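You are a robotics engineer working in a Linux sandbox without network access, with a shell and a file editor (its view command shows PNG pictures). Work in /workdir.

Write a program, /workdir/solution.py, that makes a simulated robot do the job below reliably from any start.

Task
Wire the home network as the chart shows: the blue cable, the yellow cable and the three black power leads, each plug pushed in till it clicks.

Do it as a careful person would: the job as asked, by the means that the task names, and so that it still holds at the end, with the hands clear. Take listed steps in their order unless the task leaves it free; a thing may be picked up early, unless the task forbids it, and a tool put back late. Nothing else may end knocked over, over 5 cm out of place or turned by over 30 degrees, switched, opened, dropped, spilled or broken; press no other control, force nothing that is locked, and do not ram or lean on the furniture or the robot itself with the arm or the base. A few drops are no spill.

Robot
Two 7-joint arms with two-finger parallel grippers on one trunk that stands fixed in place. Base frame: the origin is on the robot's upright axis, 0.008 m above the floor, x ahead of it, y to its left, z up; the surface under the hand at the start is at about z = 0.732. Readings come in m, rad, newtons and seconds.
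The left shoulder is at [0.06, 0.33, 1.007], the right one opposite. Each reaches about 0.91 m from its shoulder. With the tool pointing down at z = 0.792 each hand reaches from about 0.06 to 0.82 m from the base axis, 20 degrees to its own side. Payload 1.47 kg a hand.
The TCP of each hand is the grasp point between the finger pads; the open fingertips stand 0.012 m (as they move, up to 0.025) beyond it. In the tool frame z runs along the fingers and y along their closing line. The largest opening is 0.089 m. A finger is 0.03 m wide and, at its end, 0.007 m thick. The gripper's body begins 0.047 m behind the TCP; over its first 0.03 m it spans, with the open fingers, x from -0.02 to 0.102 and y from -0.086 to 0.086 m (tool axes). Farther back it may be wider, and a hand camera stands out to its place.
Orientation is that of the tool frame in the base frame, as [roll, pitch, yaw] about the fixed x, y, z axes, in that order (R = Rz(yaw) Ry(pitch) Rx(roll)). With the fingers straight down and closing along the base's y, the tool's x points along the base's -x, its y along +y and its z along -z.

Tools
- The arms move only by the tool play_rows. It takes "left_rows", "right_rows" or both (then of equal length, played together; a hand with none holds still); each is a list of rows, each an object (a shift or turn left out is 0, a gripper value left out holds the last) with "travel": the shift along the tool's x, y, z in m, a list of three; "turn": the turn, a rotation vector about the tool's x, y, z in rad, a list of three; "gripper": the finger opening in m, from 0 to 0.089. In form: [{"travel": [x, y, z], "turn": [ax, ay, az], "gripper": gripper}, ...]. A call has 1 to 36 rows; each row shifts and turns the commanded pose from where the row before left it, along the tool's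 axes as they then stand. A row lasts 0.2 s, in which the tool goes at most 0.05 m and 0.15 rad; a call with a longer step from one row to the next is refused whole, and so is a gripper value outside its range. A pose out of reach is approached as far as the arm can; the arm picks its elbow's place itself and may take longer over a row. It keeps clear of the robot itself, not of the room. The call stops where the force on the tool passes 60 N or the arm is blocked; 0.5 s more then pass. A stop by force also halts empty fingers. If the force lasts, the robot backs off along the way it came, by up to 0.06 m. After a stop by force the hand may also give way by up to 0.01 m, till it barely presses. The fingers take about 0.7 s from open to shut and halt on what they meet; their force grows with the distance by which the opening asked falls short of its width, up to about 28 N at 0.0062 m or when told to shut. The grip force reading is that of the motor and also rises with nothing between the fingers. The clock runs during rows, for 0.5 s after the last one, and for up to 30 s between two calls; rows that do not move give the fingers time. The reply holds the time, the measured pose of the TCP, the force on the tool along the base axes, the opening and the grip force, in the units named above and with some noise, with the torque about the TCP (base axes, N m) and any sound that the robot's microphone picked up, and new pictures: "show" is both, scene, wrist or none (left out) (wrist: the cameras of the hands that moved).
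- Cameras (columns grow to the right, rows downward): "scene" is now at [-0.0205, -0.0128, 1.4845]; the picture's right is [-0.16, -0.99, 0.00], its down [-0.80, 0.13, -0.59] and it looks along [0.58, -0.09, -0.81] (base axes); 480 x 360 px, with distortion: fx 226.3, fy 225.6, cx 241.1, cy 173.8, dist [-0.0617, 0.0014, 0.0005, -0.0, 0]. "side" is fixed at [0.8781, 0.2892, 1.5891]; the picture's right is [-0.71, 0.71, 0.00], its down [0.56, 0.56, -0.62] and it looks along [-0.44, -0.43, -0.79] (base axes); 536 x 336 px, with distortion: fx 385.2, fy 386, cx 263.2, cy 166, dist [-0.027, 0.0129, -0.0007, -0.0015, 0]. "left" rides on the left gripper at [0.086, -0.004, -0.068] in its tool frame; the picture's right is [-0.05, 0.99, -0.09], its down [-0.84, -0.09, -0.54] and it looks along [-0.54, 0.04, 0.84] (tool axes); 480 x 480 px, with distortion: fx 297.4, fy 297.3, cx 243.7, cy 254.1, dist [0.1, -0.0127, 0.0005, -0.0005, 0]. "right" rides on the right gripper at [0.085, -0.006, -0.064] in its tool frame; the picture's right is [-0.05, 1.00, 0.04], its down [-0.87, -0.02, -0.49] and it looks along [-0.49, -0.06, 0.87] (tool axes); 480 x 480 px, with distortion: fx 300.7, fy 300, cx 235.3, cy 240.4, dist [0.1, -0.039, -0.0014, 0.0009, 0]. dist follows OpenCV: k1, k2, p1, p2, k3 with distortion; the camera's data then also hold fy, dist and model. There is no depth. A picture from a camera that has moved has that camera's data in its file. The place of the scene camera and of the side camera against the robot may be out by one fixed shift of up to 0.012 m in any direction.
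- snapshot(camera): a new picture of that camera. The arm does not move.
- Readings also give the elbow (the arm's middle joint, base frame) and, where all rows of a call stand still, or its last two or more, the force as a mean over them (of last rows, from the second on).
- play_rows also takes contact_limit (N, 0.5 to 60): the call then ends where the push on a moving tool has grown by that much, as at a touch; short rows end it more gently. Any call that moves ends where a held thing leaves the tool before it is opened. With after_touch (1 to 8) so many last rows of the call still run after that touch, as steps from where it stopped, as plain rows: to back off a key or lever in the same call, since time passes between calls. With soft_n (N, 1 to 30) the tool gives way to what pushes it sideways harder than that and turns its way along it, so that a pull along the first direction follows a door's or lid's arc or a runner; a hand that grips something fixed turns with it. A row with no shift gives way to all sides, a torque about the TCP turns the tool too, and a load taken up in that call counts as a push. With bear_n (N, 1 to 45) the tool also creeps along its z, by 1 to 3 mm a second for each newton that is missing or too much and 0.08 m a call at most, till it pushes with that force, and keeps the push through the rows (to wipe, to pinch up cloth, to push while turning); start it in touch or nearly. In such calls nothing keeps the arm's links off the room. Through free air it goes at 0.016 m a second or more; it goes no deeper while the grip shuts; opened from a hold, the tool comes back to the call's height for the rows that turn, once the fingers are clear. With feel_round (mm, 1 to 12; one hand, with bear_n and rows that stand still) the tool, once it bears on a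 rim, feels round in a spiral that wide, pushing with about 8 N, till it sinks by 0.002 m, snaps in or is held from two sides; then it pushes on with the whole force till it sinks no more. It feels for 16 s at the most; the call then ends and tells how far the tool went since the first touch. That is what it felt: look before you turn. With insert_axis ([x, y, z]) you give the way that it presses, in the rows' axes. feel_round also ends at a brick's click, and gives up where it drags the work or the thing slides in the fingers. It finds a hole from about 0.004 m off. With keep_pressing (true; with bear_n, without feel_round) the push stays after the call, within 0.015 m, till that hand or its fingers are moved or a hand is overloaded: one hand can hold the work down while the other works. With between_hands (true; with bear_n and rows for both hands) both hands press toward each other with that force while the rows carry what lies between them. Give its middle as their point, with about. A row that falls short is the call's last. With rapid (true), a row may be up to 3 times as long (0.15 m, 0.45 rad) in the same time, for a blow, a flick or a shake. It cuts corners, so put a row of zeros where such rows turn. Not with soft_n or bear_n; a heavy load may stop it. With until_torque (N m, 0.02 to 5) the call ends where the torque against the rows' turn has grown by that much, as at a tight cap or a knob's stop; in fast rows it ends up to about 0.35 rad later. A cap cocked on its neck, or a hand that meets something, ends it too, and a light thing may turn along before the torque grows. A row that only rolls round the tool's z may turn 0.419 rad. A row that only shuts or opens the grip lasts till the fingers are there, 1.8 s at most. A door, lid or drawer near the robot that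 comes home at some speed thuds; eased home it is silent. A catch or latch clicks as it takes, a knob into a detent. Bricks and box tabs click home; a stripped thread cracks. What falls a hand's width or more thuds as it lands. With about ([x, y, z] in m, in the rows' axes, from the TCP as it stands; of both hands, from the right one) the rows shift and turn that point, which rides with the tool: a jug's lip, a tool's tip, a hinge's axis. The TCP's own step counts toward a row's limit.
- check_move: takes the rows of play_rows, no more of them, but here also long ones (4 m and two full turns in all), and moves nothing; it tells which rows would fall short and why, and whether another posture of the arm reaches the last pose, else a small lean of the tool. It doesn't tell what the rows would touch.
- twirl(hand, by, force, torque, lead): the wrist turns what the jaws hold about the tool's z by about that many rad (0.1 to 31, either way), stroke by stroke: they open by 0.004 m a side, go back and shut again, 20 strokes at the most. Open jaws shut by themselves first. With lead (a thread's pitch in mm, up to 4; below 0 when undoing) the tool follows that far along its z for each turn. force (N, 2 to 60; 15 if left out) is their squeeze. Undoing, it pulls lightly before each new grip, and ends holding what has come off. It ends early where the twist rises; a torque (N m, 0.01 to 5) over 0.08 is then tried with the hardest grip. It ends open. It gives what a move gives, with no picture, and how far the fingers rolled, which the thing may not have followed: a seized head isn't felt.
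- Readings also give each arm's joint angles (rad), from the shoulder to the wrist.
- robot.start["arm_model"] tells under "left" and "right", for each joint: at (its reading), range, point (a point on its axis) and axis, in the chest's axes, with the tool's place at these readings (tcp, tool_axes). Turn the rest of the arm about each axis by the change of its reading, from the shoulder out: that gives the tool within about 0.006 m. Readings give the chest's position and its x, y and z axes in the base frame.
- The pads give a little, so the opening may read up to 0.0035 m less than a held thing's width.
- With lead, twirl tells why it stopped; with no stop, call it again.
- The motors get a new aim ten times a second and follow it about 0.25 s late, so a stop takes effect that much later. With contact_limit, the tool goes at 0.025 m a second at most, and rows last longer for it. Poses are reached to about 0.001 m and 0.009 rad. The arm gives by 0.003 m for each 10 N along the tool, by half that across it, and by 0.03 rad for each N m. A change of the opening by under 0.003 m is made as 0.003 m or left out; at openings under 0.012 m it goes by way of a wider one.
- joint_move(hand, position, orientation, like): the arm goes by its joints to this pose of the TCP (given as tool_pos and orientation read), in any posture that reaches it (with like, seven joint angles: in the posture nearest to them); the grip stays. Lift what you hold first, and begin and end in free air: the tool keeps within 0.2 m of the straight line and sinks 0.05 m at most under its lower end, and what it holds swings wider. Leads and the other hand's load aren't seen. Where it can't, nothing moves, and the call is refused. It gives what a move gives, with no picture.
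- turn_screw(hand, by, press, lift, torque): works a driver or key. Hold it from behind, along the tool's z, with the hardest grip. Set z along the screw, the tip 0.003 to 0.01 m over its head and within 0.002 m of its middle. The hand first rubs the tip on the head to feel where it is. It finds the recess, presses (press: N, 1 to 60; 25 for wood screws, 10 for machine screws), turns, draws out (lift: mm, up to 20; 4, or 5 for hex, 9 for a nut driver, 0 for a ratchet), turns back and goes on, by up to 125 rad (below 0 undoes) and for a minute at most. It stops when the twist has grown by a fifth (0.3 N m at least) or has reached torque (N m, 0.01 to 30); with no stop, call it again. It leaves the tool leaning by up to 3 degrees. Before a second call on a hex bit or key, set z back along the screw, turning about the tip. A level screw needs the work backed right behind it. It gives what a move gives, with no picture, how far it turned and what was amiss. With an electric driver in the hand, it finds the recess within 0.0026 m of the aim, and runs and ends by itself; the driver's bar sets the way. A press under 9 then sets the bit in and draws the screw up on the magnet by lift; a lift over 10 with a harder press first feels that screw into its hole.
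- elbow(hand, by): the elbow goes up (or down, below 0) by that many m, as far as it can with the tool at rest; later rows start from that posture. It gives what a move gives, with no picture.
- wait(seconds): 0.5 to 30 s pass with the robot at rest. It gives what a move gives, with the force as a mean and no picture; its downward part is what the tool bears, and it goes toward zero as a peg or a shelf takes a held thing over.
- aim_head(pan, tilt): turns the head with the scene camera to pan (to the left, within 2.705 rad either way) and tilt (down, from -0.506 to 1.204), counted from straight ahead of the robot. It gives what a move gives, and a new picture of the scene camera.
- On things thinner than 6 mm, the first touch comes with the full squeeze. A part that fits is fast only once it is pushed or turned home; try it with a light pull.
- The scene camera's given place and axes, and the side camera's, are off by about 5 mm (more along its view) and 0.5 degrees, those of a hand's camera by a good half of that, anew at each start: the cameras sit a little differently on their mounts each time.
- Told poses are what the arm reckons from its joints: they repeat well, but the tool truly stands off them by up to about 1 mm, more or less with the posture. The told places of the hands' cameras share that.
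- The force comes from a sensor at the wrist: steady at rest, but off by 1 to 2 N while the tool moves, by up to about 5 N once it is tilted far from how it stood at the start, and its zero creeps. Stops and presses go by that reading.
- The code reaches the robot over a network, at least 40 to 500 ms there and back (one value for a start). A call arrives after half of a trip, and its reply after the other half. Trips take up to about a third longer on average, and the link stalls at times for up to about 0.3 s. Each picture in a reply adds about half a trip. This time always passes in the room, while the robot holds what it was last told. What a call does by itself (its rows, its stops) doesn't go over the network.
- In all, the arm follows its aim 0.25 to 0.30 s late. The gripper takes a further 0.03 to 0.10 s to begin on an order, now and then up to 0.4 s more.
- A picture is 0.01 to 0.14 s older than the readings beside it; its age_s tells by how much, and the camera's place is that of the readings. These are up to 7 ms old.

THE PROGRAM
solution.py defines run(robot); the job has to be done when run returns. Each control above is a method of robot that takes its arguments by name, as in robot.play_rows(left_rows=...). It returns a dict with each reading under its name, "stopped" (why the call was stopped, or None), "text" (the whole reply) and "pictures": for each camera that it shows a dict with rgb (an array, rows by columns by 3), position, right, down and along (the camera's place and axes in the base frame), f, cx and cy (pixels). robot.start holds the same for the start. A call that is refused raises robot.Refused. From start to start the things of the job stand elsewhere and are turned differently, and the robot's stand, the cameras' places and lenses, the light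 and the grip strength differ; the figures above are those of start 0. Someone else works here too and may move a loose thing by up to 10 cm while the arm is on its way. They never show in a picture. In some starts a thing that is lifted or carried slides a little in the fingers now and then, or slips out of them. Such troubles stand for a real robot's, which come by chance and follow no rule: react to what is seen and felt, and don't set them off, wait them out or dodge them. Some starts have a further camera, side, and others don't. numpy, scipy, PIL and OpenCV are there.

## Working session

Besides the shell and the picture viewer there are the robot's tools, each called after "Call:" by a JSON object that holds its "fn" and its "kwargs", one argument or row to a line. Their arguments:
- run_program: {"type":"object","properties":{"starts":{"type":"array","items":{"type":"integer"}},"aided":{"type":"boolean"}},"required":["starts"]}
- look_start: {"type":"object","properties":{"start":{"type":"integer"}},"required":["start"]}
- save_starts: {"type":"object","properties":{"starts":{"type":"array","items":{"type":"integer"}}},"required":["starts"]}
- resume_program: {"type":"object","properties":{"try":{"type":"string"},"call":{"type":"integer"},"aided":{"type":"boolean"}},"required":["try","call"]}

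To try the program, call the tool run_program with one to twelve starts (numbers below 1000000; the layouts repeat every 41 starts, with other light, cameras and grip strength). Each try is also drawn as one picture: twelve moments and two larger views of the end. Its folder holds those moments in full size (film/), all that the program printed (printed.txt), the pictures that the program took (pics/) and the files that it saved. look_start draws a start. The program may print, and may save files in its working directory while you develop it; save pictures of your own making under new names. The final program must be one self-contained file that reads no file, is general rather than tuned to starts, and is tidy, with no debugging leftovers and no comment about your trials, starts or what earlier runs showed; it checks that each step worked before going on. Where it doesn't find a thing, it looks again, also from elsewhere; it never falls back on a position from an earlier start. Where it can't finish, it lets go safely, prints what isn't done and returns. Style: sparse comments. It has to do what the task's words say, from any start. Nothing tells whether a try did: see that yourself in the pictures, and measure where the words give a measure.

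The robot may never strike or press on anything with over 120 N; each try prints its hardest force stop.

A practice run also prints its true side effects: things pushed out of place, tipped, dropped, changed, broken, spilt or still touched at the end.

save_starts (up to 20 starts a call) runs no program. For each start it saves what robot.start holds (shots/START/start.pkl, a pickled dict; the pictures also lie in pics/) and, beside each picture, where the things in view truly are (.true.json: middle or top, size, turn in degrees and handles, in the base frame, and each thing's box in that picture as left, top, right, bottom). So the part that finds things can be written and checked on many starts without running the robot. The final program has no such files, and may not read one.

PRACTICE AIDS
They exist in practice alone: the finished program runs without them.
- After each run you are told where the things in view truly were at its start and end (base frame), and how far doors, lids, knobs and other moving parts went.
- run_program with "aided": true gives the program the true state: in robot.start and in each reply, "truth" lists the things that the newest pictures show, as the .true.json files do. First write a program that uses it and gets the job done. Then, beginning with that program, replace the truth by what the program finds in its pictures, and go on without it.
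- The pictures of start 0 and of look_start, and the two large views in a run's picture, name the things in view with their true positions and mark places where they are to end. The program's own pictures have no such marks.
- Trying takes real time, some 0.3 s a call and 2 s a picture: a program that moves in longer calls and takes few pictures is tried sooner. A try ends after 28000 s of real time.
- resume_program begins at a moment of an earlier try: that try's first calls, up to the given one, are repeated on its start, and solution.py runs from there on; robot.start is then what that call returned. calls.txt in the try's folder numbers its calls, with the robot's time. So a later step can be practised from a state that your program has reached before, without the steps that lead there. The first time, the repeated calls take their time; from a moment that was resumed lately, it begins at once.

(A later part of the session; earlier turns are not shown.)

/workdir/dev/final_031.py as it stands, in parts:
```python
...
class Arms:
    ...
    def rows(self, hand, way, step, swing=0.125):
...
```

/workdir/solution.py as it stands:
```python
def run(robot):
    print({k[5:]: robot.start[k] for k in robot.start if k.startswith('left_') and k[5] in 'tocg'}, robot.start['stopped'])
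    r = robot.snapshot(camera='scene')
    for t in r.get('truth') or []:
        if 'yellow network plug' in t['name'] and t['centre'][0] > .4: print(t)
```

```bash
cd /workdir/dev; cp final_031.py ../solution.py; python3 - <<'E'
import glob,re,collections
C=collections.Counter(); rows=[]
for f in sorted(glob.glob('/workdir/runs/0[23][0-9]_*/dbg.txt')):
    if int(f.split('/')[-2][:3])<24: continue
    seq=None
    for l in open(f):
        w=l.split()
        if len(w)<4: continue
        if w[3]=='before': seq=[w[4][0],[],l,[]]
        elif seq and w[3]=='push': seq[1].append(w[4]); seq[3].append(l)
        elif seq and w[3] in('SEATED','lay','FORCEDFAIL'):
            if w[3]!='FORCEDFAIL':
                k=('net' if seq[0]!='a' else 'blk',seq[1][-1],w[3]); C[k]+=1
                if w[3]=='lay' or seq[1][-1] not in('14','F12','R9','B17','B22'): rows.append((f.split('/')[-2],k,seq))
            seq=None
for k in sorted(C): print(k,C[k])
for r,k,s in rows:
    print('==',r,k)
    for l in s[3][:7]: print('   ',re.sub(r' +',' ',l.split('push ')[1].strip())[:130])
E
```

```text
('blk', '14', 'SEATED') 93
('blk', 'B17', 'SEATED') 79
('blk', 'B22', 'SEATED') 87
('blk', 'B26', 'SEATED') 13
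('blk', 'F12', 'SEATED') 10
('blk', 'F12', 'lay') 1
('blk', 'R12', 'SEATED') 1
('blk', 'R9', 'SEATED') 74
('net', '14', 'SEATED') 56
('net', 'B17', 'SEATED') 26
('net', 'B22', 'SEATED') 45
('net', 'B26', 'SEATED') 12
('net', 'B26', 'lay') 4
('net', 'F12', 'SEATED') 27
('net', 'R12', 'SEATED') 2
('net', 'R12', 'lay') 2
('net', 'R9', 'SEATED') 67
== 024_start44 ('blk', 'B26', 'SEATED')
    14 depth 4.1 tip [-0.2 -4.1 -0.9] rot [ 0 -1 0] F [ 0 0 -1] w 12.0 true [-1 19 -1] 4 92 slip -7
    R9 depth 5.0 tip [-0.4 -5. -0.9] rot [ 0 -1 0] F [1 9 1] w 12.0 true [-1 18 -1] 3 91 slip -7
    B17 depth 5.1 tip [-0.3 -5.1 -0.9] rot [ 0 -1 0] F [ 1 17 3] w 12.0 true [-1 18 -1] 3 88 slip -7
    B22 depth 7.1 tip [-0.5 -7.1 -0.8] rot [ 0 -1 0] F [ 2 19 3] w 12.0 true [-1 16 -1] 3 85 slip -7
    B26 depth 8.9 tip [-0.3 -8.9 -0.7] rot [ 0 -2 0] F [ 3 26 5] w 12.0 true [-1 14 0] 3 83 slip -7
== 024_start57 ('net', 'B26', 'SEATED')
    14 depth 1.8 tip [ 0.4 -1.8 1.2] rot [0 0 0] F [1 1 0] w 15.1 true [ 1 22 0] 1 0 slip -10
    F12 depth 6.8 tip [ 0.5 -6.8 0.8] rot [ 0 -1 0] F [1 0 0] w 15.1 true [ 1 18 0] 0 0 slip -9
    R9 depth 7.8 tip [ 0.3 -7.8 0.3] rot [ 0 -1 0] F [5 8 2] w 15.1 true [ 1 17 0] 0 0 slip -9
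    B17 depth 8.0 tip [ 0.2 -8. 0.3] rot [ 0 -1 0] F [ 9 16 4] w 15.1 true [ 1 17 0] 0 0 slip -9
    B22 depth 8.2 tip [ 0.1 -8.2 0.2] rot [ 1 -2 0] F [12 22 4] w 15.1 true [ 1 16 1] 0 0 slip -10
    B26 depth 12.5 tip [ 0.2 -12.5 -0. ] rot [ 1 -2 -1] F [13 26 4] w 15.1 true [ 1 13 0] 0 0 slip -8
== 024_start61 ('blk', 'B26', 'SEATED')
    14 depth 4.6 tip [-0.1 -4.6 -1.5] rot [ 0 -1 0] F [ 0 0 -1] w 11.8 true [ 1 20 -5] 5 93 slip -5
    R9 depth 5.1 tip [ 0. -5.1 -1.5] rot [ 0 -1 0] F [0 7 1] w 11.8 true [ 1 19 -5] 5 89 slip -5
    B17 depth 5.2 tip [-0. -5.2 -1.7] rot [ 0 -1 0] F [-1 17 5] w 11.8 true [ 1 19 -5] 5 89 slip -5
    B22 depth 5.6 tip [-0.2 -5.6 -1.7] rot [ 0 -1 0] F [-1 23 4] w 11.8 true [ 1 19 -5] 5 89 slip -5
    B26 depth 10.7 tip [ 0. -10.7 -1.9] rot [ 0 -2 0] F [-1 24 4] w 11.8 true [ 1 15 -4] 5 89 slip -4
== 024_start70 ('blk', 'B26', 'SEATED')
    14 depth 2.5 tip [ 0.2 -2.5 -0. ] rot [0 0 0] F [0 1 0] w 12.1 true [ 0 20 0] 1 0 slip -7
    F12 depth 2.7 tip [-0.1 -2.7 0.1] rot [0 0 0] F [0 0 0] w 12.1 true [ 0 20 0] 2 0 slip -7
    R9 depth 3.5 tip [ 0.1 -3.5 -0.1] rot [0 0 0] F [-2 9 3] w 12.1 true [ 0 19 0] 1 0 slip -7
    B17 depth 3.5 tip [ 0.1 -3.5 -0.1] rot [-1 0 0] F [-3 17 6] w 12.1 true [ 0 19 0] 1 0 slip -7
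    B22 depth 3.7 tip [ 0.1 -3.7 -0. ] rot [-1 -1 0] F [-5 22 7] w 12.1 true [ 0 18 0] 1 0 slip -8
    B26 depth 8.2 tip [ 0.3 -8.2 0.1] rot [-1 -1 0] F [-4 26 6] w 12.1 true [-1 14 1] 0 0 slip -8
== 024_start70 ('net', 'B26', 'SEATED')
    14 depth 6.7 tip [ 0.4 -6.7 0.9] rot [0 0 0] F [-1 2 1] w 15.1 true [ 0 19 1] 0 0 slip -8
    R9 depth 7.5 tip [ 0.5 -7.5 0.3] rot [0 0 0] F [-4 9 4] w 15.1 true [ 1 18 1] 0 0 slip -8
    B17 depth 7.8 tip [ 0.2 -7.8 0.2] rot [ 0 -1 0] F [-5 17 5] w 15.1 true [ 1 17 1] 0 0 slip -9
    B22 depth 8.7 tip [ 0.5 -8.7 0.4] rot [-1 -1 0] F [-5 21 5] w 15.1 true [ 0 16 1] -1 0 slip -9
    B26 depth 13.0 tip [ 0.5 -13. 0.2] rot [ 0 -1 0] F [-6 26 5] w 15.1 true [ 0 13 1] -1 0 slip -7
== 024_start73 ('net', 'B26', 'SEATED')
    14 depth 5.2 tip [ 0.2 -5.2 1.1] rot [0 0 0] F [-1 -3 -1] w 15.0 true [ 0 19 0] 0 0 slip -9
    R9 depth 7.1 tip [-0.3 -7.1 0.5] rot [0 0 0] F [5 9 4] w 15.0 true [ 0 17 0] 0 0 slip -9
    B17 depth 7.2 tip [-0.4 -7.2 0.5] rot [ 0 -1 0] F [ 9 16 6] w 15.0 true [ 0 17 0] 0 0 slip -9
    B22 depth 7.9 tip [-0.3 -7.9 0.6] rot [ 0 -1 -1] F [11 22 6] w 15.0 true [ 0 16 0] -1 0 slip -9
    B26 depth 12.5 tip [ -0.3 -12.5 0.4] rot [ 0 -1 -1] F [10 26 4] w 15.0 true [ 0 12 0] 0 0 slip -8
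== 025_start73 ('net', 'B26', 'SEATED')
    14 depth 1.2 tip [ 0.1 -1.2 1.1] rot [0 0 0] F [0 1 2] w 15.0 true [ 0 23 1] 0 0 slip -9
    F12 depth 7.4 tip [-0.5 -7.4 1.1] rot [ 1 -1 0] F [0 0 0] w 15.0 true [ 0 17 2] -1 0 slip -9
    R9 depth 7.8 tip [-0.6 -7.8 0.1] rot [ 0 -1 -1] F [ 4 10 2] w 15.0 true [ 0 17 1] 0 0 slip -9
    B17 depth 8.0 tip [-0.7 -8. 0. ] rot [ 0 -2 -1] F [ 7 18 4] w 15.0 true [ 0 17 1] -1 0 slip -9
    B22 depth 8.7 tip [-0.8 -8.7 0. ] rot [ 1 -2 -1] F [ 8 22 4] w 15.0 true [ 0 16 2] -1 0 slip -9
    B26 depth 13.1 tip [ -0.7 -13.1 -0.2] rot [ 0 -2 -1] F [ 8 25 4] w 15.0 true [-1 12 1] -1 0 slip -8
== 025_start85 ('net', 'R12', 'SEATED')
    14 depth 0.6 tip [-0.5 -0.6 -3.3] rot [ 0 -1 0] F [ 1 0 -3] w 14.8 true [ 1 24 -3] 10 0 slip -22
    F12 depth 4.9 tip [-1.2 -4.9 -0.5] rot [ 1 -1 4] F [ 0 5 -5] w 15.1 true [ 0 23 -1] 6 0 slip -19
    R9 depth 9.3 tip [-0.8 -9.3 1.3] rot [ 0 -1 4] F [3 8 0] w 15.1 true [ 0 19 0] 4 0 slip -18
    B17 depth 9.4 tip [-1. -9.4 1. ] rot [ 0 -1 4] F [ 6 17 3] w 15.1 true [ 0 19 0] 4 0 slip -18
    B22 depth 10.0 tip [ -1.2 -10. 0.3] rot [ 0 -1 4] F [ 7 22 2] w 15.1 true [ 0 19 0] 4 0 slip -18
    B26 depth 10.8 tip [ -1.2 -10.8 -0.6] rot [ 1 -2 4] F [ 7 25 0] w 15.1 true [ 0 18 0] 5 0 slip -18
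    R12 depth 20.1 tip [ -0.9 -20.1 1.6] rot [ 0 -1 4] F [ 1 11 -1] w 14.8 true [ 0 13 1] 0 0 slip -14
== 025_start98 ('net', 'B26', 'SEATED')
    14 depth -1.0 tip [-0.2 1. -0.1] rot [0 0 0] F [0 0 0] w 15.2 true [ 0 25 -1] 2 0 slip -9
    F12 depth 5.1 tip [-0.1 -5.1 0.9] rot [ 0 -1 0] F [ 0 -1 -1] w 15.2 true [ 0 19 0] 2 0 slip -9
    R9 depth 6.1 tip [ 0.1 -6.1 0.8] rot [ 0 -1 0] F [0 7 2] w 15.2 true [ 0 18 1] 1 0 slip -9
    B17 depth 6.2 tip [-0. -6.2 0.8] rot [ 0 -1 0] F [ 2 16 6] w 15.2 true [ 0 18 1] 1 0 slip -9
    B22 depth 6.9 tip [-0.3 -6.9 0.6] rot [ 0 -2 0] F [ 3 23 6] w 15.2 true [ 0 17 1] 1 0 slip -10
    B26 depth 11.0 tip [ -0.4 -11. 0.4] rot [ 0 -3 0] F [ 3 26 6] w 15.2 true [ 0 13 1] 0 0 slip -10
== 026_start47 ('blk', 'B26', 'SEATED')
    14 depth 1.1 tip [-0.4 -1.1 -1.3] rot [0 0 0] F [-1 -2 -3] w 12.0 true [-1 21 -1] 4 0 slip -7
    F12 depth 3.7 tip [-0.4 -3.7 -1.1] rot [0 0 0] F [0 1 0] w 12.0 true [-1 18 -1] 4 0 slip -7
    R9 depth 4.3 tip [-0.4 -4.3 -1.2] rot [ 0 0 -1] F [4 8 3] w 12.0 true [-1 17 -1] 3 0 slip -8
    B17 depth 4.3 tip [-0.5 -4.3 -1.2] rot [ 0 -1 -1] F [ 7 18 7] w 12.0 true [-1 17 -1] 3 0 slip -8
    B22 depth 5.2 tip [-0.7 -5.2 -1.2] rot [ 0 -1 -1] F [ 7 21 6] w 12.0 true [-1 17 -1] 3 0 slip -7
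    B26 depth 8.8 tip [-0.4 -8.8 -1.3] rot [ 0 -2 -1] F [ 7 26 6] w 12.0 true [-1 13 0] 2 0 slip -7
== 026_start47 ('blk', 'R12', 'SEATED')
    14 depth 4.0 tip [-0.2 -4. -2.9] rot [ 0 -1 0] F [ 0 0 -3] w 12.0 true [-1 19 -2] 5 0 slip -7
    R9 depth 4.6 tip [-0.4 -4.6 -2.9] rot [ 0 -1 0] F [ 1 10 0] w 12.0 true [-1 18 -1] 5 0 slip -7
    B17 depth 4.7 tip [-0.4 -4.7 -2.8] rot [ 0 -1 0] F [ 3 17 2] w 12.0 true [-1 18 -1] 5 0 slip -7
    B22 depth 5.0 tip [-0.5 -5. -3. ] rot [ 0 -2 0] F [ 4 21 4] w 12.0 true [-1 18 -1] 4 0 slip -7
    B26 depth 7.9 tip [-0.4 -7.9 -2.7] rot [ 0 -2 0] F [ 4 23 3] w 12.0 true [-1 15 -1] 4 0 slip -7
    R12 depth 10.0 tip [ -0.2 -10. -0.5] rot [ 0 -1 0] F [ 0 10 -1] w 12.0 true [-1 13 1] -1 0 slip -7
== 026_start72 ('blk', 'B26', 'SEATED')
    14 depth -0.1 tip [-0.3 0.1 0.4] rot [0 0 0] F [ 0 -2 2] w 12.0 true [-1 23 -1] 1 0 slip -7
    F12 depth 3.4 tip [-0.1 -3.4 0.6] rot [ 0 -1 0] F [0 1 1] w 12.0 true [ 0 19 0] 0 0 slip -8
    R9 depth 4.3 tip [-0.2 -4.3 0.4] rot [ 0 -2 -1] F [ 4 10 4] w 12.0 true [ 0 18 0] -1 0 slip -8
    B17 depth 4.3 tip [-0.2 -4.3 0.4] rot [ 0 -2 -1] F [ 6 17 6] w 12.0 true [ 0 18 0] -1 0 slip -8
    B22 depth 4.4 tip [-0.3 -4.4 0.3] rot [ 1 -2 -1] F [ 6 22 6] w 12.0 true [ 0 18 0] -1 0 slip -8
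    B26 depth 8.3 tip [-0.3 -8.3 0.4] rot [ 1 -3 -1] F [ 6 26 4] w 12.0 true [ 0 14 0] -1 0 slip -8
== 026_start72 ('blk', 'B26', 'SEATED')
    14 depth 2.3 tip [-0.4 -2.3 0.8] rot [0 0 0] F [1 1 1] w 12.0 true [-1 21 -1] 1 -88 slip -6
    F12 depth 4.2 tip [-0.4 -4.2 0.6] rot [ 0 -1 0] F [1 1 1] w 12.0 true [ 0 19 0] 0 154 slip -6
    R9 depth 4.6 tip [-0.4 -4.6 0.6] rot [ 0 -1 0] F [2 7 3] w 12.0 true [ 0 19 0] 0 141 slip -6
    B17 depth 4.7 tip [-0.5 -4.7 0.4] rot [ 0 -2 0] F [ 4 16 6] w 12.0 true [ 0 19 0] -1 127 slip -6
    B22 depth 5.1 tip [-0.5 -5.1 0.7] rot [ 0 -2 -1] F [ 4 22 7] w 12.0 true [ 0 18 0] -1 119 slip -6
    B26 depth 9.3 tip [-0.4 -9.3 0.3] rot [ 0 -3 -1] F [ 5 25 5] w 12.0 true [ 0 14 0] -1 121 slip -6
== 026_start77 ('blk', 'B26', 'SEATED')
    14 depth 3.2 tip [-0.3 -3.2 0.6] rot [0 0 0] F [-1 -3 -1] w 12.0 true [ 0 19 0] 1 0 slip -7
    R9 depth 4.2 tip [-0.2 -4.2 0.3] rot [0 0 0] F [1 9 3] w 12.0 true [ 0 18 0] 1 0 slip -7
    B17 depth 4.2 tip [-0.2 -4.2 0.3] rot [ 0 -1 0] F [ 3 15 5] w 12.0 true [ 0 18 0] 0 0 slip -7
    B22 depth 4.8 tip [-0.3 -4.8 0.5] rot [ 0 -1 0] F [ 4 22 6] w 12.0 true [ 0 18 0] 0 0 slip -6
    B26 depth 8.8 tip [-0.4 -8.8 0.3] rot [ 0 -1 0] F [ 5 26 5] w 12.0 true [ 0 14 0] 0 0 slip -6
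== 029_start334 ('net', 'R12', 'SEATED')
    14 depth -1.8 tip [ 0.2 1.8 -1.1] rot [0 0 0] F [0 1 0] w 15.2 true [-1 26 -3] -4 0 slip 12
    F12 depth 0.8 tip [ 0.6 -0.8 4.2] rot [1 1 0] F [0 1 1] w 15.2 true [ 0 24 2] -5 1 slip 12
    R9 depth 4.8 tip [ 0.1 -4.8 3. ] rot [ 1 1 -1] F [-2 10 5] w 15.2 true [ 0 20 2] -4 0 slip 12
    B17 depth 4.9 tip [ 0. -4.9 3. ] rot [ 1 2 -1] F [-3 18 7] w 15.2 true [ 0 20 2] -5 0 slip 12
    B22 depth 5.1 tip [ 0.3 -5.1 3. ] rot [ 1 2 -1] F [-3 22 8] w 15.2 true [ 0 19 2] -5 0 slip 13
    B26 depth 5.3 tip [ 0.3 -5.3 3. ] rot [ 1 3 -1] F [-2 24 5] w 15.2 true [ 0 19 3] -6 0 slip 12
    R12 depth 11.2 tip [ -0.1 -11.2 1.3] rot [ 0 3 -1] F [ 0 10 -10] w 15.2 true [-1 13 1] -2 0 slip 13
== 029_start375 ('blk', 'B26', 'SEATED')
    14 depth 1.3 tip [-0.6 -1.3 -0.8] rot [0 0 0] F [-2 -2 -3] w 12.1 true [-1 22 -1] 1 0 slip -7
    F12 depth 4.3 tip [-0.8 -4.3 -0.9] rot [ 0 -1 0] F [ 4 17 4] w 12.1 true [-2 19 -1] 1 0 slip -7
    R9 depth 5.0 tip [-0.7 -5. -0.9] rot [ 0 -1 0] F [ 0 10 0] w 12.1 true [-2 18 -1] 1 0 slip -7
    B17 depth 5.0 tip [-0.7 -5. -1. ] rot [ 0 -1 0] F [ 3 16 2] w 12.1 true [-2 18 -1] 1 0 slip -7
    B22 depth 5.2 tip [-0.7 -5.2 -1. ] rot [ 0 -1 0] F [ 5 22 3] w 12.1 true [-2 18 -1] 0 0 slip -7
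    B26 depth 9.4 tip [-0.7 -9.4 -1. ] rot [ 0 -2 0] F [ 5 26 4] w 12.1 true [-2 14 -1] 0 0 slip -7
== 029_start375 ('blk', 'B26', 'SEATED')
    14 depth 3.2 tip [-0.7 -3.2 -1.4] rot [0 0 0] F [0 0 0] w 12.4 true [ 0 18 -1] 3 1 slip -18
    R9 depth 4.4 tip [-0.6 -4.4 -1.4] rot [ 0 -1 1] F [-6 10 2] w 12.4 true [ 0 17 0] 2 1 slip -18
    B17 depth 4.4 tip [-0.5 -4.4 -1.5] rot [ 0 -1 1] F [-7 16 4] w 12.4 true [ 0 17 0] 2 1 slip -17
    B22 depth 4.6 tip [-0.5 -4.6 -1.8] rot [ 0 -1 1] F [-9 22 6] w 12.4 true [ 0 17 0] 2 1 slip -17
    B26 depth 8.4 tip [-0.6 -8.4 -1.9] rot [ 0 -2 1] F [-9 27 5] w 12.4 true [ 0 13 0] 2 1 slip -18
== 029_start457 ('blk', 'B26', 'SEATED')
    14 depth 2.3 tip [-0.1 -2.3 0. ] rot [0 0 0] F [0 2 1] w 12.0 true [ 0 20 0] 1 73 slip -7
    F12 depth 3.3 tip [-0. -3.3 0.3] rot [ 0 -1 0] F [0 1 1] w 12.0 true [ 0 19 1] 0 261 slip -7
    R9 depth 3.8 tip [ 0.1 -3.8 0.3] rot [ 0 -1 0] F [2 8 2] w 12.0 true [ 0 18 1] 0 243 slip -8
    B17 depth 3.8 tip [ 0. -3.8 0.3] rot [ 0 -2 0] F [ 5 17 6] w 12.0 true [ 0 18 1] -1 -76 slip -7
    B22 depth 4.0 tip [ 0.1 -4. 0.2] rot [ 1 -2 0] F [ 5 22 6] w 12.0 true [ 0 18 1] -1 -76 slip -7
    B26 depth 7.8 tip [-0.3 -7.8 0.2] rot [ 1 -2 0] F [ 5 26 4] w 12.0 true [ 0 14 1] -1 -77 slip -7
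== 029_start498 ('net', 'B26', 'lay')
    14 depth -0.6 tip [ 0.3 0.6 -0.7] rot [0 0 0] F [0 0 0] w 15.2 true [ 0 24 -1] 4 0 slip -10
    F12 depth 5.3 tip [-0.5 -5.3 -0.8] rot [ 0 -1 0] F [0 0 0] w 15.2 true [ 0 19 -1] 5 0 slip -9
    R9 depth 8.2 tip [-0.3 -8.2 -1.7] rot [ 0 -1 0] F [-1 10 5] w 14.8 true [ 0 18 -1] 3 0 slip -8
    B17 depth 8.5 tip [-0.2 -8.5 -1.9] rot [ 0 -1 0] F [-2 16 4] w 14.8 true [ 0 17 0] 3 0 slip -8
    B22 depth 10.2 tip [ -0.5 -10.2 -2.7] rot [ 0 -2 0] F [-3 22 4] w 14.8 true [ 0 17 -1] 4 0 slip -7
    B26 depth 18.3 tip [ -0.2 -18.3 -3.8] rot [ 0 -2 0] F [-2 22 1] w 14.8 true [ 0 17 -1] 4 0 slip 0
== 029_start498 ('net', 'B26', 'SEATED')
    14 depth 4.1 tip [-0.3 -4.1 0.2] rot [0 0 0] F [0 0 0] w 14.8 true [ 0 19 -1] 2 0 slip -10
    R9 depth 6.5 tip [-0.2 -6.5 -0.5] rot [ 0 -1 0] F [-1 9 3] w 14.8 true [-1 17 0] 2 0 slip -10
    B17 depth 6.8 tip [-0.2 -6.8 -0.8] rot [ 0 -1 0] F [-2 17 6] w 15.2 true [ 0 17 0] 2 0 slip -10
    B22 depth 8.2 tip [-0. -8.2 -2.1] rot [ 0 -2 0] F [-3 22 5] w 15.2 true [ 0 17 -1] 3 0 slip -8
    B26 depth 18.1 tip [ 0.1 -18.1 -2.3] rot [ 0 -2 0] F [-2 23 2] w 14.8 true [ 0 13 0] 1 0 slip -2
== 029_start498 ('net', 'R12', 'lay')
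    14 depth 4.2 tip [-0.1 -4.2 0.1] rot [0 0 0] F [0 1 0] w 14.8 true [ 0 19 -1] 4 0 slip -9
    R9 depth 6.5 tip [-0.2 -6.5 -0.5] rot [0 0 0] F [-1 11 4] w 14.8 true [-1 18 0] 3 0 slip -8
    B17 depth 6.8 tip [-0.2 -6.8 -0.8] rot [ 0 -1 0] F [-2 16 5] w 15.2 true [-1 17 0] 2 0 slip -9
    B22 depth 8.2 tip [ 0.1 -8.2 -1.6] rot [ 0 -1 0] F [-3 22 5] w 15.2 true [-1 17 -1] 3 0 slip -7
    B26 depth 13.9 tip [ -0. -13.9 -2.5] rot [ 0 -2 0] F [-2 23 2] w 15.2 true [-1 17 -1] 3 0 slip -2
    R12 depth 17.0 tip [ -0.3 -17. -0. ] rot [ 0 -1 0] F [-1 12 -4] w 14.8 true [-1 15 1] -1 0 slip -1
== 029_start498 ('net', 'B26', 'SEATED')
    14 depth 4.7 tip [ 0.1 -4.7 -0.4] rot [0 0 0] F [0 1 0] w 15.2 true [ 0 19 -1] 3 0 slip -10
    R9 depth 7.0 tip [-0. -7. -0.5] rot [0 0 0] F [-3 10 3] w 15.2 true [-1 17 0] 2 0 slip -10
    B17 depth 7.3 tip [ 0. -7.3 -0.7] rot [ 0 -1 0] F [-4 17 4] w 15.2 true [-1 17 0] 2 0 slip -9
    B22 depth 8.0 tip [ 0.1 -8. -1.2] rot [ 0 -1 0] F [-5 22 4] w 15.2 true [-1 17 0] 2 0 slip -9
    B26 depth 18.0 tip [ -0. -18. -1.9] rot [-1 -1 0] F [-2 17 1] w 15.2 true [-1 13 0] 2 0 slip -3
== 029_start539 ('net', 'R12', 'lay')
    14 depth -3.2 tip [ 0.9 3.2 -0.3] rot [0 0 0] F [0 0 0] w 15.7 true [ 2 25 -1] -11 0 slip 10
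    F12 depth -2.0 tip [-6.3 2. -1.1] rot [0 1 0] F [-1 8 -2] w 15.7 true [-6 25 -2] -16 0 slip 9
    F12 depth 5.7 tip [ 1. -5.7 17. ] rot [0 1 3] F [ 0 1 -1] w 15.2 true [ 1 20 13] -30 1 slip 6
    R9 depth 9.2 tip [ 1. -9.2 16.9] rot [0 2 2] F [-2 10 6] w 15.2 true [ 1 18 14] -35 0 slip 4
    B17 depth 9.3 tip [ 1.1 -9.3 16.9] rot [0 2 2] F [-2 17 8] w 15.2 true [ 1 18 14] -36 0 slip 4
    B22 depth 13.2 tip [ 1.3 -13.2 19.5] rot [0 3 2] F [-2 21 10] w 15.2 true [ 1 16 16] -44 2 slip 2
    B26 depth 14.6 tip [ 1.1 -14.6 20.3] rot [0 3 2] F [-3 26 10] w 15.2 true [ 1 15 17] -46 1 slip 2
== 029_start539 ('blk', 'F12', 'lay')
    14 depth -2.2 tip [ 1.4 2.2 -4.5] rot [ 0 -1 0] F [2 0 0] w 12.5 true [ 1 21 -5] 38 94 slip -21
    F12 depth 15.7 tip [ 1.1 -15.7 0.7] rot [-1 3 -1] F [2 0 0] w 12.0 true [1 7 5] 83 89 slip -19
== 029_start539 ('net', 'B26', 'SEATED')
    14 depth 4.1 tip [-0. -4.1 -0.5] rot [0 0 0] F [-1 -4 -2] w 15.2 true [ 0 21 -1] 5 0 slip -9
    R9 depth 6.2 tip [-0.3 -6.2 -0.4] rot [0 0 0] F [ 1 10 3] w 15.2 true [ 0 20 -1] 3 0 slip -7
    B17 depth 6.4 tip [-0.4 -6.4 -0.4] rot [ 0 -1 0] F [ 2 17 5] w 15.2 true [ 0 19 0] 2 0 slip -8
    B22 depth 7.1 tip [-0.3 -7.1 -0.4] rot [ 0 -1 0] F [ 2 21 5] w 15.2 true [ 0 19 0] 2 0 slip -8
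    B26 depth 11.1 tip [ -0.5 -11.1 -0.6] rot [ 0 -1 0] F [ 1 18 2] w 15.2 true [ 0 15 0] 2 0 slip -8
== 030_start498 ('net', 'B26', 'lay')
    14 depth 3.9 tip [ 0. -3.9 -0.3] rot [0 0 0] F [-1 0 -1] w 14.8 true [ 0 20 -1] 4 0 slip -9
    R9 depth 6.8 tip [-0.1 -6.8 -1.2] rot [ 0 -1 0] F [1 8 1] w 14.8 true [ 0 18 0] 3 0 slip -8
    B17 depth 7.3 tip [-0.3 -7.3 -1.2] rot [ 0 -1 0] F [ 2 17 5] w 15.2 true [ 0 18 0] 2 0 slip -7
    B22 depth 9.8 tip [-0.3 -9.8 -2.5] rot [ 0 -2 0] F [ 3 21 4] w 15.2 true [ 0 17 -1] 3 0 slip -6
    B26 depth 16.8 tip [ -0.3 -16.8 -3.5] rot [ 0 -2 0] F [ 3 24 2] w 15.2 true [ 0 17 -1] 3 0 slip 0
== 030_start498 ('net', 'B26', 'lay')
    14 depth 4.6 tip [ 0.2 -4.6 -0.5] rot [0 0 0] F [ 0 1 -1] w 14.8 true [ 0 20 -1] 5 0 slip -8
    R9 depth 7.4 tip [-0.3 -7.4 -1. ] rot [0 0 0] F [-1 8 1] w 15.2 true [ 0 18 -1] 3 0 slip -8
    B17 depth 7.7 tip [-0.3 -7.7 -1.4] rot [ 0 -1 0] F [ 1 16 4] w 15.2 true [ 0 18 -1] 3 0 slip -7
    B22 depth 9.5 tip [-0.1 -9.5 -2.6] rot [ 0 -1 0] F [ 2 21 4] w 14.8 true [ 0 18 -1] 4 0 slip -5
    B26 depth 17.4 tip [ 0.1 -17.4 -3.8] rot [ 0 -2 0] F [ 3 24 3] w 15.2 true [ 0 18 -1] 4 0 slip 1
== 030_start498 ('net', 'B26', 'lay')
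    14 depth 3.8 tip [-0.1 -3.8 0.1] rot [0 0 0] F [ 0 0 -1] w 14.8 true [ 0 20 -1] 4 0 slip -9
    R9 depth 6.7 tip [-0.4 -6.7 -0.7] rot [0 0 0] F [0 8 3] w 14.8 true [ 0 18 -1] 3 0 slip -8
    B17 depth 7.1 tip [-0.4 -7.1 -0.8] rot [ 0 -1 0] F [ 3 16 4] w 15.2 true [ 0 18 0] 3 0 slip -8
    B22 depth 9.1 tip [-0.3 -9.1 -1.7] rot [ 0 -1 0] F [ 2 20 4] w 15.2 true [ 0 18 -1] 3 0 slip -6
    B26 depth 17.3 tip [ -0.2 -17.3 -3. ] rot [ 0 -2 0] F [ 3 24 3] w 14.8 true [ 0 18 -1] 3 0 slip 1
== 030_start498 ('net', 'B26', 'SEATED')
    14 depth 3.5 tip [ 0.1 -3.5 -3.3] rot [0 0 0] F [ 1 0 -2] w 14.8 true [ 0 20 -3] 9 0 slip -8
    F12 depth 6.1 tip [ 0. -6.1 -1.6] rot [ 0 -1 0] F [0 1 0] w 14.8 true [-1 18 -1] 5 0 slip -7
    R9 depth 8.5 tip [ 0.1 -8.5 -2.1] rot [ 0 -1 0] F [-2 8 3] w 14.8 true [-1 16 0] 2 0 slip -7
    B17 depth 8.8 tip [ 0.3 -8.8 -2.2] rot [-1 -2 0] F [-3 17 5] w 14.8 true [-1 16 0] 2 0 slip -7
    B22 depth 9.9 tip [ 0.5 -9.9 -2.8] rot [-1 -2 0] F [-4 22 5] w 14.8 true [-1 16 -1] 3 0 slip -5
    B26 depth 16.2 tip [ -0.2 -16.2 -3. ] rot [-1 -3 1] F [-4 26 4] w 14.8 true [ 0 13 0] 2 0 slip -2
== 030_start539 ('net', 'B26', 'SEATED')
    14 depth 6.6 tip [-1. -6.6 -0.1] rot [0 0 0] F [0 1 0] w 14.7 true [-1 18 -1] 5 0 slip -8
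    R9 depth 8.8 tip [-0.8 -8.8 0.5] rot [0 0 0] F [3 7 1] w 15.2 true [-1 16 0] 2 0 slip -8
    B17 depth 8.9 tip [-0.8 -8.9 0.4] rot [ 0 -1 0] F [ 9 18 4] w 15.2 true [-1 16 0] 2 0 slip -8
    B22 depth 9.7 tip [-0.9 -9.7 0.1] rot [ 0 -1 0] F [10 23 5] w 15.2 true [-1 15 0] 1 0 slip -8
    B26 depth 13.7 tip [ -1. -13.7 -0. ] rot [ 0 -2 0] F [10 26 4] w 15.2 true [-1 11 0] 1 0 slip -8
== 030_start621 ('blk', 'B26', 'SEATED')
    14 depth 2.0 tip [-0. -2. 1.] rot [0 0 0] F [0 0 0] w 12.0 true [-1 20 0] 1 0 slip -8
    F12 depth 3.0 tip [-0. -3. 1.] rot [ 0 -1 1] F [-6 7 -9] w 12.0 true [ 0 20 1] 0 0 slip -7
    R9 depth 3.6 tip [ 0.3 -3.6 1.1] rot [ 0 -1 1] F [-7 9 -5] w 12.0 true [ 0 19 1] 0 0 slip -7
    B17 depth 3.6 tip [ 0.3 -3.6 1. ] rot [ 0 -1 1] F [-9 17 -1] w 12.0 true [ 0 19 1] 0 0 slip -7
    B22 depth 3.8 tip [ 0.4 -3.8 1. ] rot [ 0 -2 1] F [-10 22 1] w 12.0 true [ 0 19 1] 0 0 slip -7
    B26 depth 7.9 tip [ 0.2 -7.9 1. ] rot [ 0 -2 1] F [-10 26 1] w 12.0 true [-1 15 1] -1 0 slip -7
== 030_start621 ('net', 'B26', 'SEATED')
    14 depth -0.3 tip [0.4 0.3 1. ] rot [0 0 0] F [0 1 2] w 14.7 true [ 0 24 1] 1 0 slip -9
    F12 depth 5.7 tip [-0. -5.7 1. ] rot [-1 0 0] F [ 0 1 -1] w 14.7 true [-1 18 1] 2 0 slip -9
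    R9 depth 5.7 tip [ 0. -5.7 0.7] rot [-1 0 0] F [-1 11 4] w 14.7 true [-1 18 1] 1 0 slip -9
    B17 depth 5.8 tip [ 0. -5.8 0.7] rot [-1 0 0] F [-2 17 7] w 14.7 true [-1 18 1] 1 0 slip -9
    B22 depth 6.8 tip [ 0.1 -6.8 0.7] rot [-1 -1 0] F [-2 22 7] w 14.7 true [-1 17 1] 1 0 slip -9
    B26 depth 10.9 tip [ 0.2 -10.9 0.5] rot [-1 -1 0] F [-2 27 6] w 15.2 true [-1 13 1] 0 0 slip -9
== 036_start1393 ('blk', 'B26', 'SEATED')
    14 depth 2.9 tip [-0.2 -2.9 0.7] rot [0 0 0] F [ 0 -1 0] w 12.2 true [-1 20 0] 3 0 slip -7
    R9 depth 4.0 tip [-0.1 -4. 0.4] rot [ 0 -1 0] F [-1 7 4] w 12.2 true [-1 19 0] 4 0 slip -7
    B17 depth 4.0 tip [-0.2 -4. 0.3] rot [ 0 -1 0] F [-3 17 8] w 12.2 true [ 0 19 0] 3 0 slip -7
    B22 depth 6.2 tip [-0.3 -6.2 -0.2] rot [ 0 -2 0] F [-1 19 5] w 12.2 true [ 0 17 0] 4 0 slip -7
    B26 depth 8.3 tip [-0.1 -8.3 -0.2] rot [ 0 -2 0] F [-2 25 6] w 12.2 true [ 0 15 0] 4 0 slip -7
== 036_start719 ('net', 'B26', 'SEATED')
    14 depth 5.3 tip [ 0.1 -5.3 -0.6] rot [0 0 0] F [1 0 0] w 14.9 true [ 0 19 -1] 4 0 slip -8
    R9 depth 6.5 tip [ 0.3 -6.5 -0.4] rot [0 0 0] F [-1 10 4] w 15.1 true [ 0 18 -1] 2 0 slip -8
    B17 depth 6.6 tip [ 0.3 -6.6 -0.5] rot [ 0 -1 0] F [-1 14 4] w 15.1 true [ 0 18 -1] 2 0 slip -8
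    B22 depth 7.4 tip [ 0.5 -7.4 -0.3] rot [ 0 -1 0] F [-2 22 7] w 15.1 true [ 0 17 -1] 1 0 slip -8
    B26 depth 11.9 tip [ 0.4 -11.9 -0.4] rot [ 0 -2 0] F [-2 26 7] w 15.1 true [ 0 13 0] 1 0 slip -8
== 036_start719 ('blk', 'B26', 'SEATED')
    14 depth -1.3 tip [0.2 1.3 0.4] rot [0 0 0] F [0 1 1] w 12.0 true [ 0 24 1] 0 0 slip -8
    F12 depth 3.0 tip [ 0.1 -3. 0.3] rot [0 0 0] F [ 3 13 4] w 12.0 true [ 1 19 1] 0 0 slip -8
    R9 depth 3.5 tip [ 0.1 -3.5 0.3] rot [0 0 0] F [ 2 10 1] w 12.0 true [ 0 19 1] 0 0 slip -8
    B17 depth 3.6 tip [ 0.2 -3.6 0.3] rot [ 0 -1 0] F [ 4 16 4] w 12.0 true [ 1 19 1] -1 0 slip -8
    B22 depth 3.7 tip [ 0.1 -3.7 0.3] rot [ 0 -1 0] F [ 5 22 6] w 12.0 true [ 1 19 1] -1 0 slip -8
    B26 depth 7.9 tip [ 0. -7.9 0.3] rot [ 0 -1 0] F [ 5 25 4] w 12.0 true [ 0 14 1] -1 0 slip -8
```

```bash
cd /workdir/dev; ls; wc -l p*.py; cat p6_plan.py
```

```text
bak027
bak031
base.py
bench.py
build.sh
crop.py
e1.py
ed.py
final.py
final_027.py
final_031.py
fp.py
lint.py
mk.sh
old_arms.py
old_job1.txt
old_p4.py
old_src.py
p.sh
p1_cam.py
p2_row.py
p3_chart.py
p4_plugs.py
p5_arms.py
p6_plan.py
p7_job.py
pic.py
pp.py
pq.py
pr.py
r334.pk
rows.pkl
rp.py
s.sh
src.py
strip.py
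sv.py
t0.py
t_chart.py
t_dev.py
t_fing.py
t_grasp.py
t_plug.py
t_row.py
t_row2.py
util.py
v.sh
w.sh
wrap.py
wrap_exp17.py
wrap_exp18.py
x.sh
x1.py
x10.py
x11.py
x12.py
x13.py
x14.py
x15.py
x16.py
x17.py
x18.py
x2.py
x20.py
x21.py
x22.py
x23.py
x24.py
x25.py
x26.py
x27.py
x28.py
x29.py
x3.py
x30.py
x31.py
x32.py
x33.py
x34.py
x35.py
x4.py
x40.py
x41.py
x42.py
x43.py
x5.py
x6.py
x7.py
x8.py
x9.py
z.py
  208 p1_cam.py
  100 p2_row.py
   56 p3_chart.py
  312 p4_plugs.py
  169 p5_arms.py
  172 p6_plan.py
  762 p7_job.py
    8 pic.py
    5 pp.py
    9 pq.py
    6 pr.py
 1807 total


# ---------------------------------------------------------------- planning

CARRY_HEIGHT = 0.065
TAIL = 0.08         # how far a cord runs on straight behind its plug
PINCH = 0.018       # the opening for taking a cord
PLAY = 0.011        # how much wider than a plug the fingers open
# Ever harder ways to press a plug home: the force, and the pitches that it is rocked through.
PRESSES = ((9, (0.1, -0.08)), (17,), (22,), (26,),
           (12, (0.2, -0.17, 0.1)), (24,), (31,),
           (19, (0.1, -0.08)), (38,), (45,))


@dataclass
class Grasp:
    stance: np.ndarray
    width: float            # of the plug between the pads
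    endwise: bool
    ready: bool             # the plug can go into its socket like this
    clutter: float
    cost: float


@dataclass
class Hold:
    """A plug in a hand: its tip in the tool frame, and the hand's extra yaw, tilt and lean when the plug is level."""
    hand: str
    plug: Plug
    grasp: Grasp
    tip: np.ndarray
    turn: float
    tilt: float
    lean: float
    firm: bool

    def at(self, tip, yaw, pitch=0.0):
        return stance(tip, yaw + self.turn, self.tilt + pitch, self.lean, of=self.tip)


def in_room(points, stances):
    """Tool frame points for each of several stances."""
    return np.einsum('nij,kj->nki', tool_axes(*stances[:, 3:].T), points) + stances[:, None, :3]


def backed(one, by):
    return np.r_[one[:3] - by * tool_axes(*one[3:])[:, 2], one[3:]]


def moved(one, by):
    return np.r_[one[:3] + by, one[3:]]


def rocking(axes, pitches):
    """Turns that swing a plug through these pitches, then a little in roll and in yaw."""
    return [change / 3 * axis for axis, angles in zip(axes, (pitches, (0.07, -0.06), (0.05, -0.04)))
            for change in np.diff([0, *angles, 0]) for _ in range(3)]


def within_wrist(hand, bench, stances):
    """The same finger positions, with the hand turned half round where the wrist needs that."""
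    yaw = wrap(stances[:, 3] - bench.yaw)
    flip = SIDE[hand] * yaw < -0.5
    turned = np.c_[stances[:, :3], bench.yaw + yaw + flip * np.pi * SIDE[hand], stances[:, 4:]]
    turned[flip, 4:] *= -1
    return turned


def hand_outline(opening):
    profile = [(0.015, 0.007, 0), (0.0155, 0.012, 0.016), (0.0175, 0.015, 0.03), (0.018, 0.019, 0.046),
               (0.018, 0.033, 0.061), (0.018, 0.04, 0.072)]
    fingers = [lattice([-x, 0, x], [-opening / 2 - y, opening / 2 + y], [TIP[2] - back]) for x, y, back in profile]
    return np.concatenate(fingers + [lattice([-0.028, 0.028], [-0.065, 0, 0.065], [-0.047]),
                                     lattice([0.065, 0.105], [-0.025, 0.025], [-0.047, -0.09]),
                                     lattice([-0.07, 0.05], [-0.05, 0.05], [-0.1])])


def clearance(bench, taken, stances, opening, device_top=0.074):
    """How far the hand stays from the devices, the aerials, the chart and the plugs in the taken sockets."""
    along, out, up = bench.coordinates(in_room(hand_outline(opening), stances))
    blocks = [(-0.06, 0.76, 0.002, device_top), (0.53, 0.75, -0.06, 0.2), (0.0, 0.72, -0.115, 0.3)]
    blocks += [(s - 0.008, s + 0.008, 0.042, 0.052) for s in taken]
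    gaps = [np.max([first - along, along - last, out - front, up - top], 0) for first, last, front, top in blocks]
    return np.min(gaps, (0, 2))


def clutter(views, stances, opening, plug=None):
    """The share of the fingertips' way down that something other than the plug seems to lie in."""
    across = opening / 2 + np.linspace(-0.003, 0.008, 6)
    points = in_room(lattice(span(0.016, 0.002), np.r_[across, -across], TIP[2] - [0.0005, 0.004, 0.008]), stances)
    blocked = ramp(occupied(views, points), 0.4, 0.75)
    if plug:
        blocked *= np.abs((points - plug.place) @ heading(plug.pose[3] + np.pi / 2)) > plug.kind.half[1]
    return blocked.reshape(len(stances), -1, 3).max(2).mean(1)


# Each way of taking a plug gives the width held, the stances, which of them leave the plug's end free, and costs.

def by_sides(plug, floor):
    half, axes = np.array(plug.kind.half), plug_axes(np.r_[plug.pose[:5], 0])
    shift, tilt, lean, lift = lattice([-0.007, -0.011, -0.016, -0.02, 0, 0.007, 0.013, 0.019],
                                      [0.12, 0.04, 0.25, 0.4, -0.2, -0.4], span(0.2, 0.1), [0.0015, 0.0055]).T
    tool = tool_axes(plug.pose[3], tilt, lean)
    down = tool_axes(plug.pose[3], 0 * tilt, lean)[:, :, 2]
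    tips = plug.place + shift[:, None] * axes[:, 0]
    lowest = tips[:, 2] - 0.0145 * np.abs(tool[:, 2, 0]) - (half[1] + PLAY / 2 + 0.007) * np.abs(tool[:, 2, 1])
    tips = tips + down * np.minimum((lowest - floor - lift) / -down[:, 2], half[2] + 0.002)[:, None]
    side = plug.place + lattice(np.linspace(-1, 1, 15), [0], np.linspace(-0.93, 0.93, 12)) * half @ axes.T
    x, _, z = np.einsum('nki,nij->jnk', side - tips[:, None], tool)
    covered = ((np.abs(x) < 0.015) & (z < -0.0005)).mean(1)
    level = tilt - plug.pose[4]
    ready = (shift < -0.005) & (level > 0) & (level < 0.48) & (np.abs(lean) < 0.15) & (covered > 0.3)
    cost = np.where(covered > 0.14, 0.9 * np.abs(lean) + 0.2 * np.abs(np.abs(tilt) - 0.12) - covered, np.inf)
    return 2 * half[1], stance(tips, plug.pose[3], tilt, lean, of=TIP), ready, cost


def by_ends(plug, floor):
    """Just above the nose and the strain relief: for a plug beside the plank, or to roll one over."""
    slants = [(0.55, 0)] if plug.rolls else [(0.35, 0.009), (0.32, 0.011), (0.29, 0.013), (0.27, 0.015)]
    tilt, shift = np.repeat(slants, 2, 0).T
    turn = np.resize([1, -1], len(tilt)) * np.copysign(np.pi / 2, plug.rolls)
    pressed_flat = plug.place[2] - plug.steep * plug.kind.half[0] * abs(plug.axis[2])
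    middle = np.r_[plug.place[:2], max(pressed_flat, floor + plug.kind.half[2 - plug.rolls % 2])]
    of = TIP + [0, 0, 0.0038 if plug.colour == 'black' else 0.0066] - np.outer(shift, [1, 0, 0])
    cost = np.array([-3, -2.5]) if plug.rolls else 0.2 + 0.03 * np.arange(len(tilt))
    return 2 * plug.kind.half[0], stance(middle, plug.pose[3] + turn, tilt, of=of), np.zeros(len(tilt), bool), cost


def cord_grasps(hand, bench, spots):
    """Stances that pinch a cord on the table at spots given as rows of x, y, z and the cord's heading."""
    return within_wrist(hand, bench, np.c_[spots[:, :2], np.full(len(spots), bench.table + TIP[2]),
                                           spots[:, 3] + np.pi, np.zeros((len(spots), 2))])


def crowding(views, poses):
    """How much lies where plugs at these poses (x, y, z, yaw) and the fingers round them would be."""
    patch = lattice(span(0.039, 0.003), span(0.03, 0.003), [0])
    weight = np.exp(-(patch[:, 0] / 0.034) ** 4 - (patch[:, 1] / 0.024) ** 4)
    shown = seen(views, 'any', placed(patch, poses))
    return np.where(np.isfinite(shown).any(0), ramp(known_mean(shown), 0.1, 0.6), 0.5) @ weight / weight.sum()


def far_end_cost(bench, plug, other, places):
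    """The harm in moving a plug to these places: its cord pulls or shoves the plug at its other end."""
    apart = np.linalg.norm(other.place - places, axis=1)
    taut = apart - plug.kind.length
    if other.seated:
        return 10 * np.maximum(0, taut + 0.06)
    shove = np.maximum(0, np.linalg.norm(other.place - plug.place) - apart)
    shoved = other.place + unit(other.place - places) * shove[:, None]
    return np.maximum(0, taut) + 10 * np.maximum(0, 0.04 - bench.margin(shoved))


def covers(places, far, point):
    """Which of the cords that run from the places toward the far plug pass over the point."""
    way = unit(far - places)
    nearest = places + way * np.clip(((point - places) * way).sum(1, keepdims=True), 0, 0.2)
    return np.linalg.norm((nearest - point)[:, :2], axis=1) < 0.022


def crosses(plug, other):
    """Whether the cords of two plugs cross close behind them, so that one would carry the other along."""
    apart, turn = other.place - plug.place, np.sin(other.pose[3] - plug.pose[3]) + 1e-9
    return 0 < np.cross(other.axis, apart)[2] / turn < 0.08 and 0 < np.cross(plug.axis, apart)[2] / turn < 0.13


def under_cord(bench, plug, points, margin=0.0):
    """Which points the plug's cord may come to lie on when it is plugged in."""
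    socket = -SOCKET_Y[plug.socket]
    first, last = sorted((socket, (socket + bench.coordinates(plug.place)[0]) / 2))
    along, out, _ = bench.coordinates(points)
    return np.max([first - 0.06 - along, along - last - 0.06, out - 0.19], 0) < margin
```

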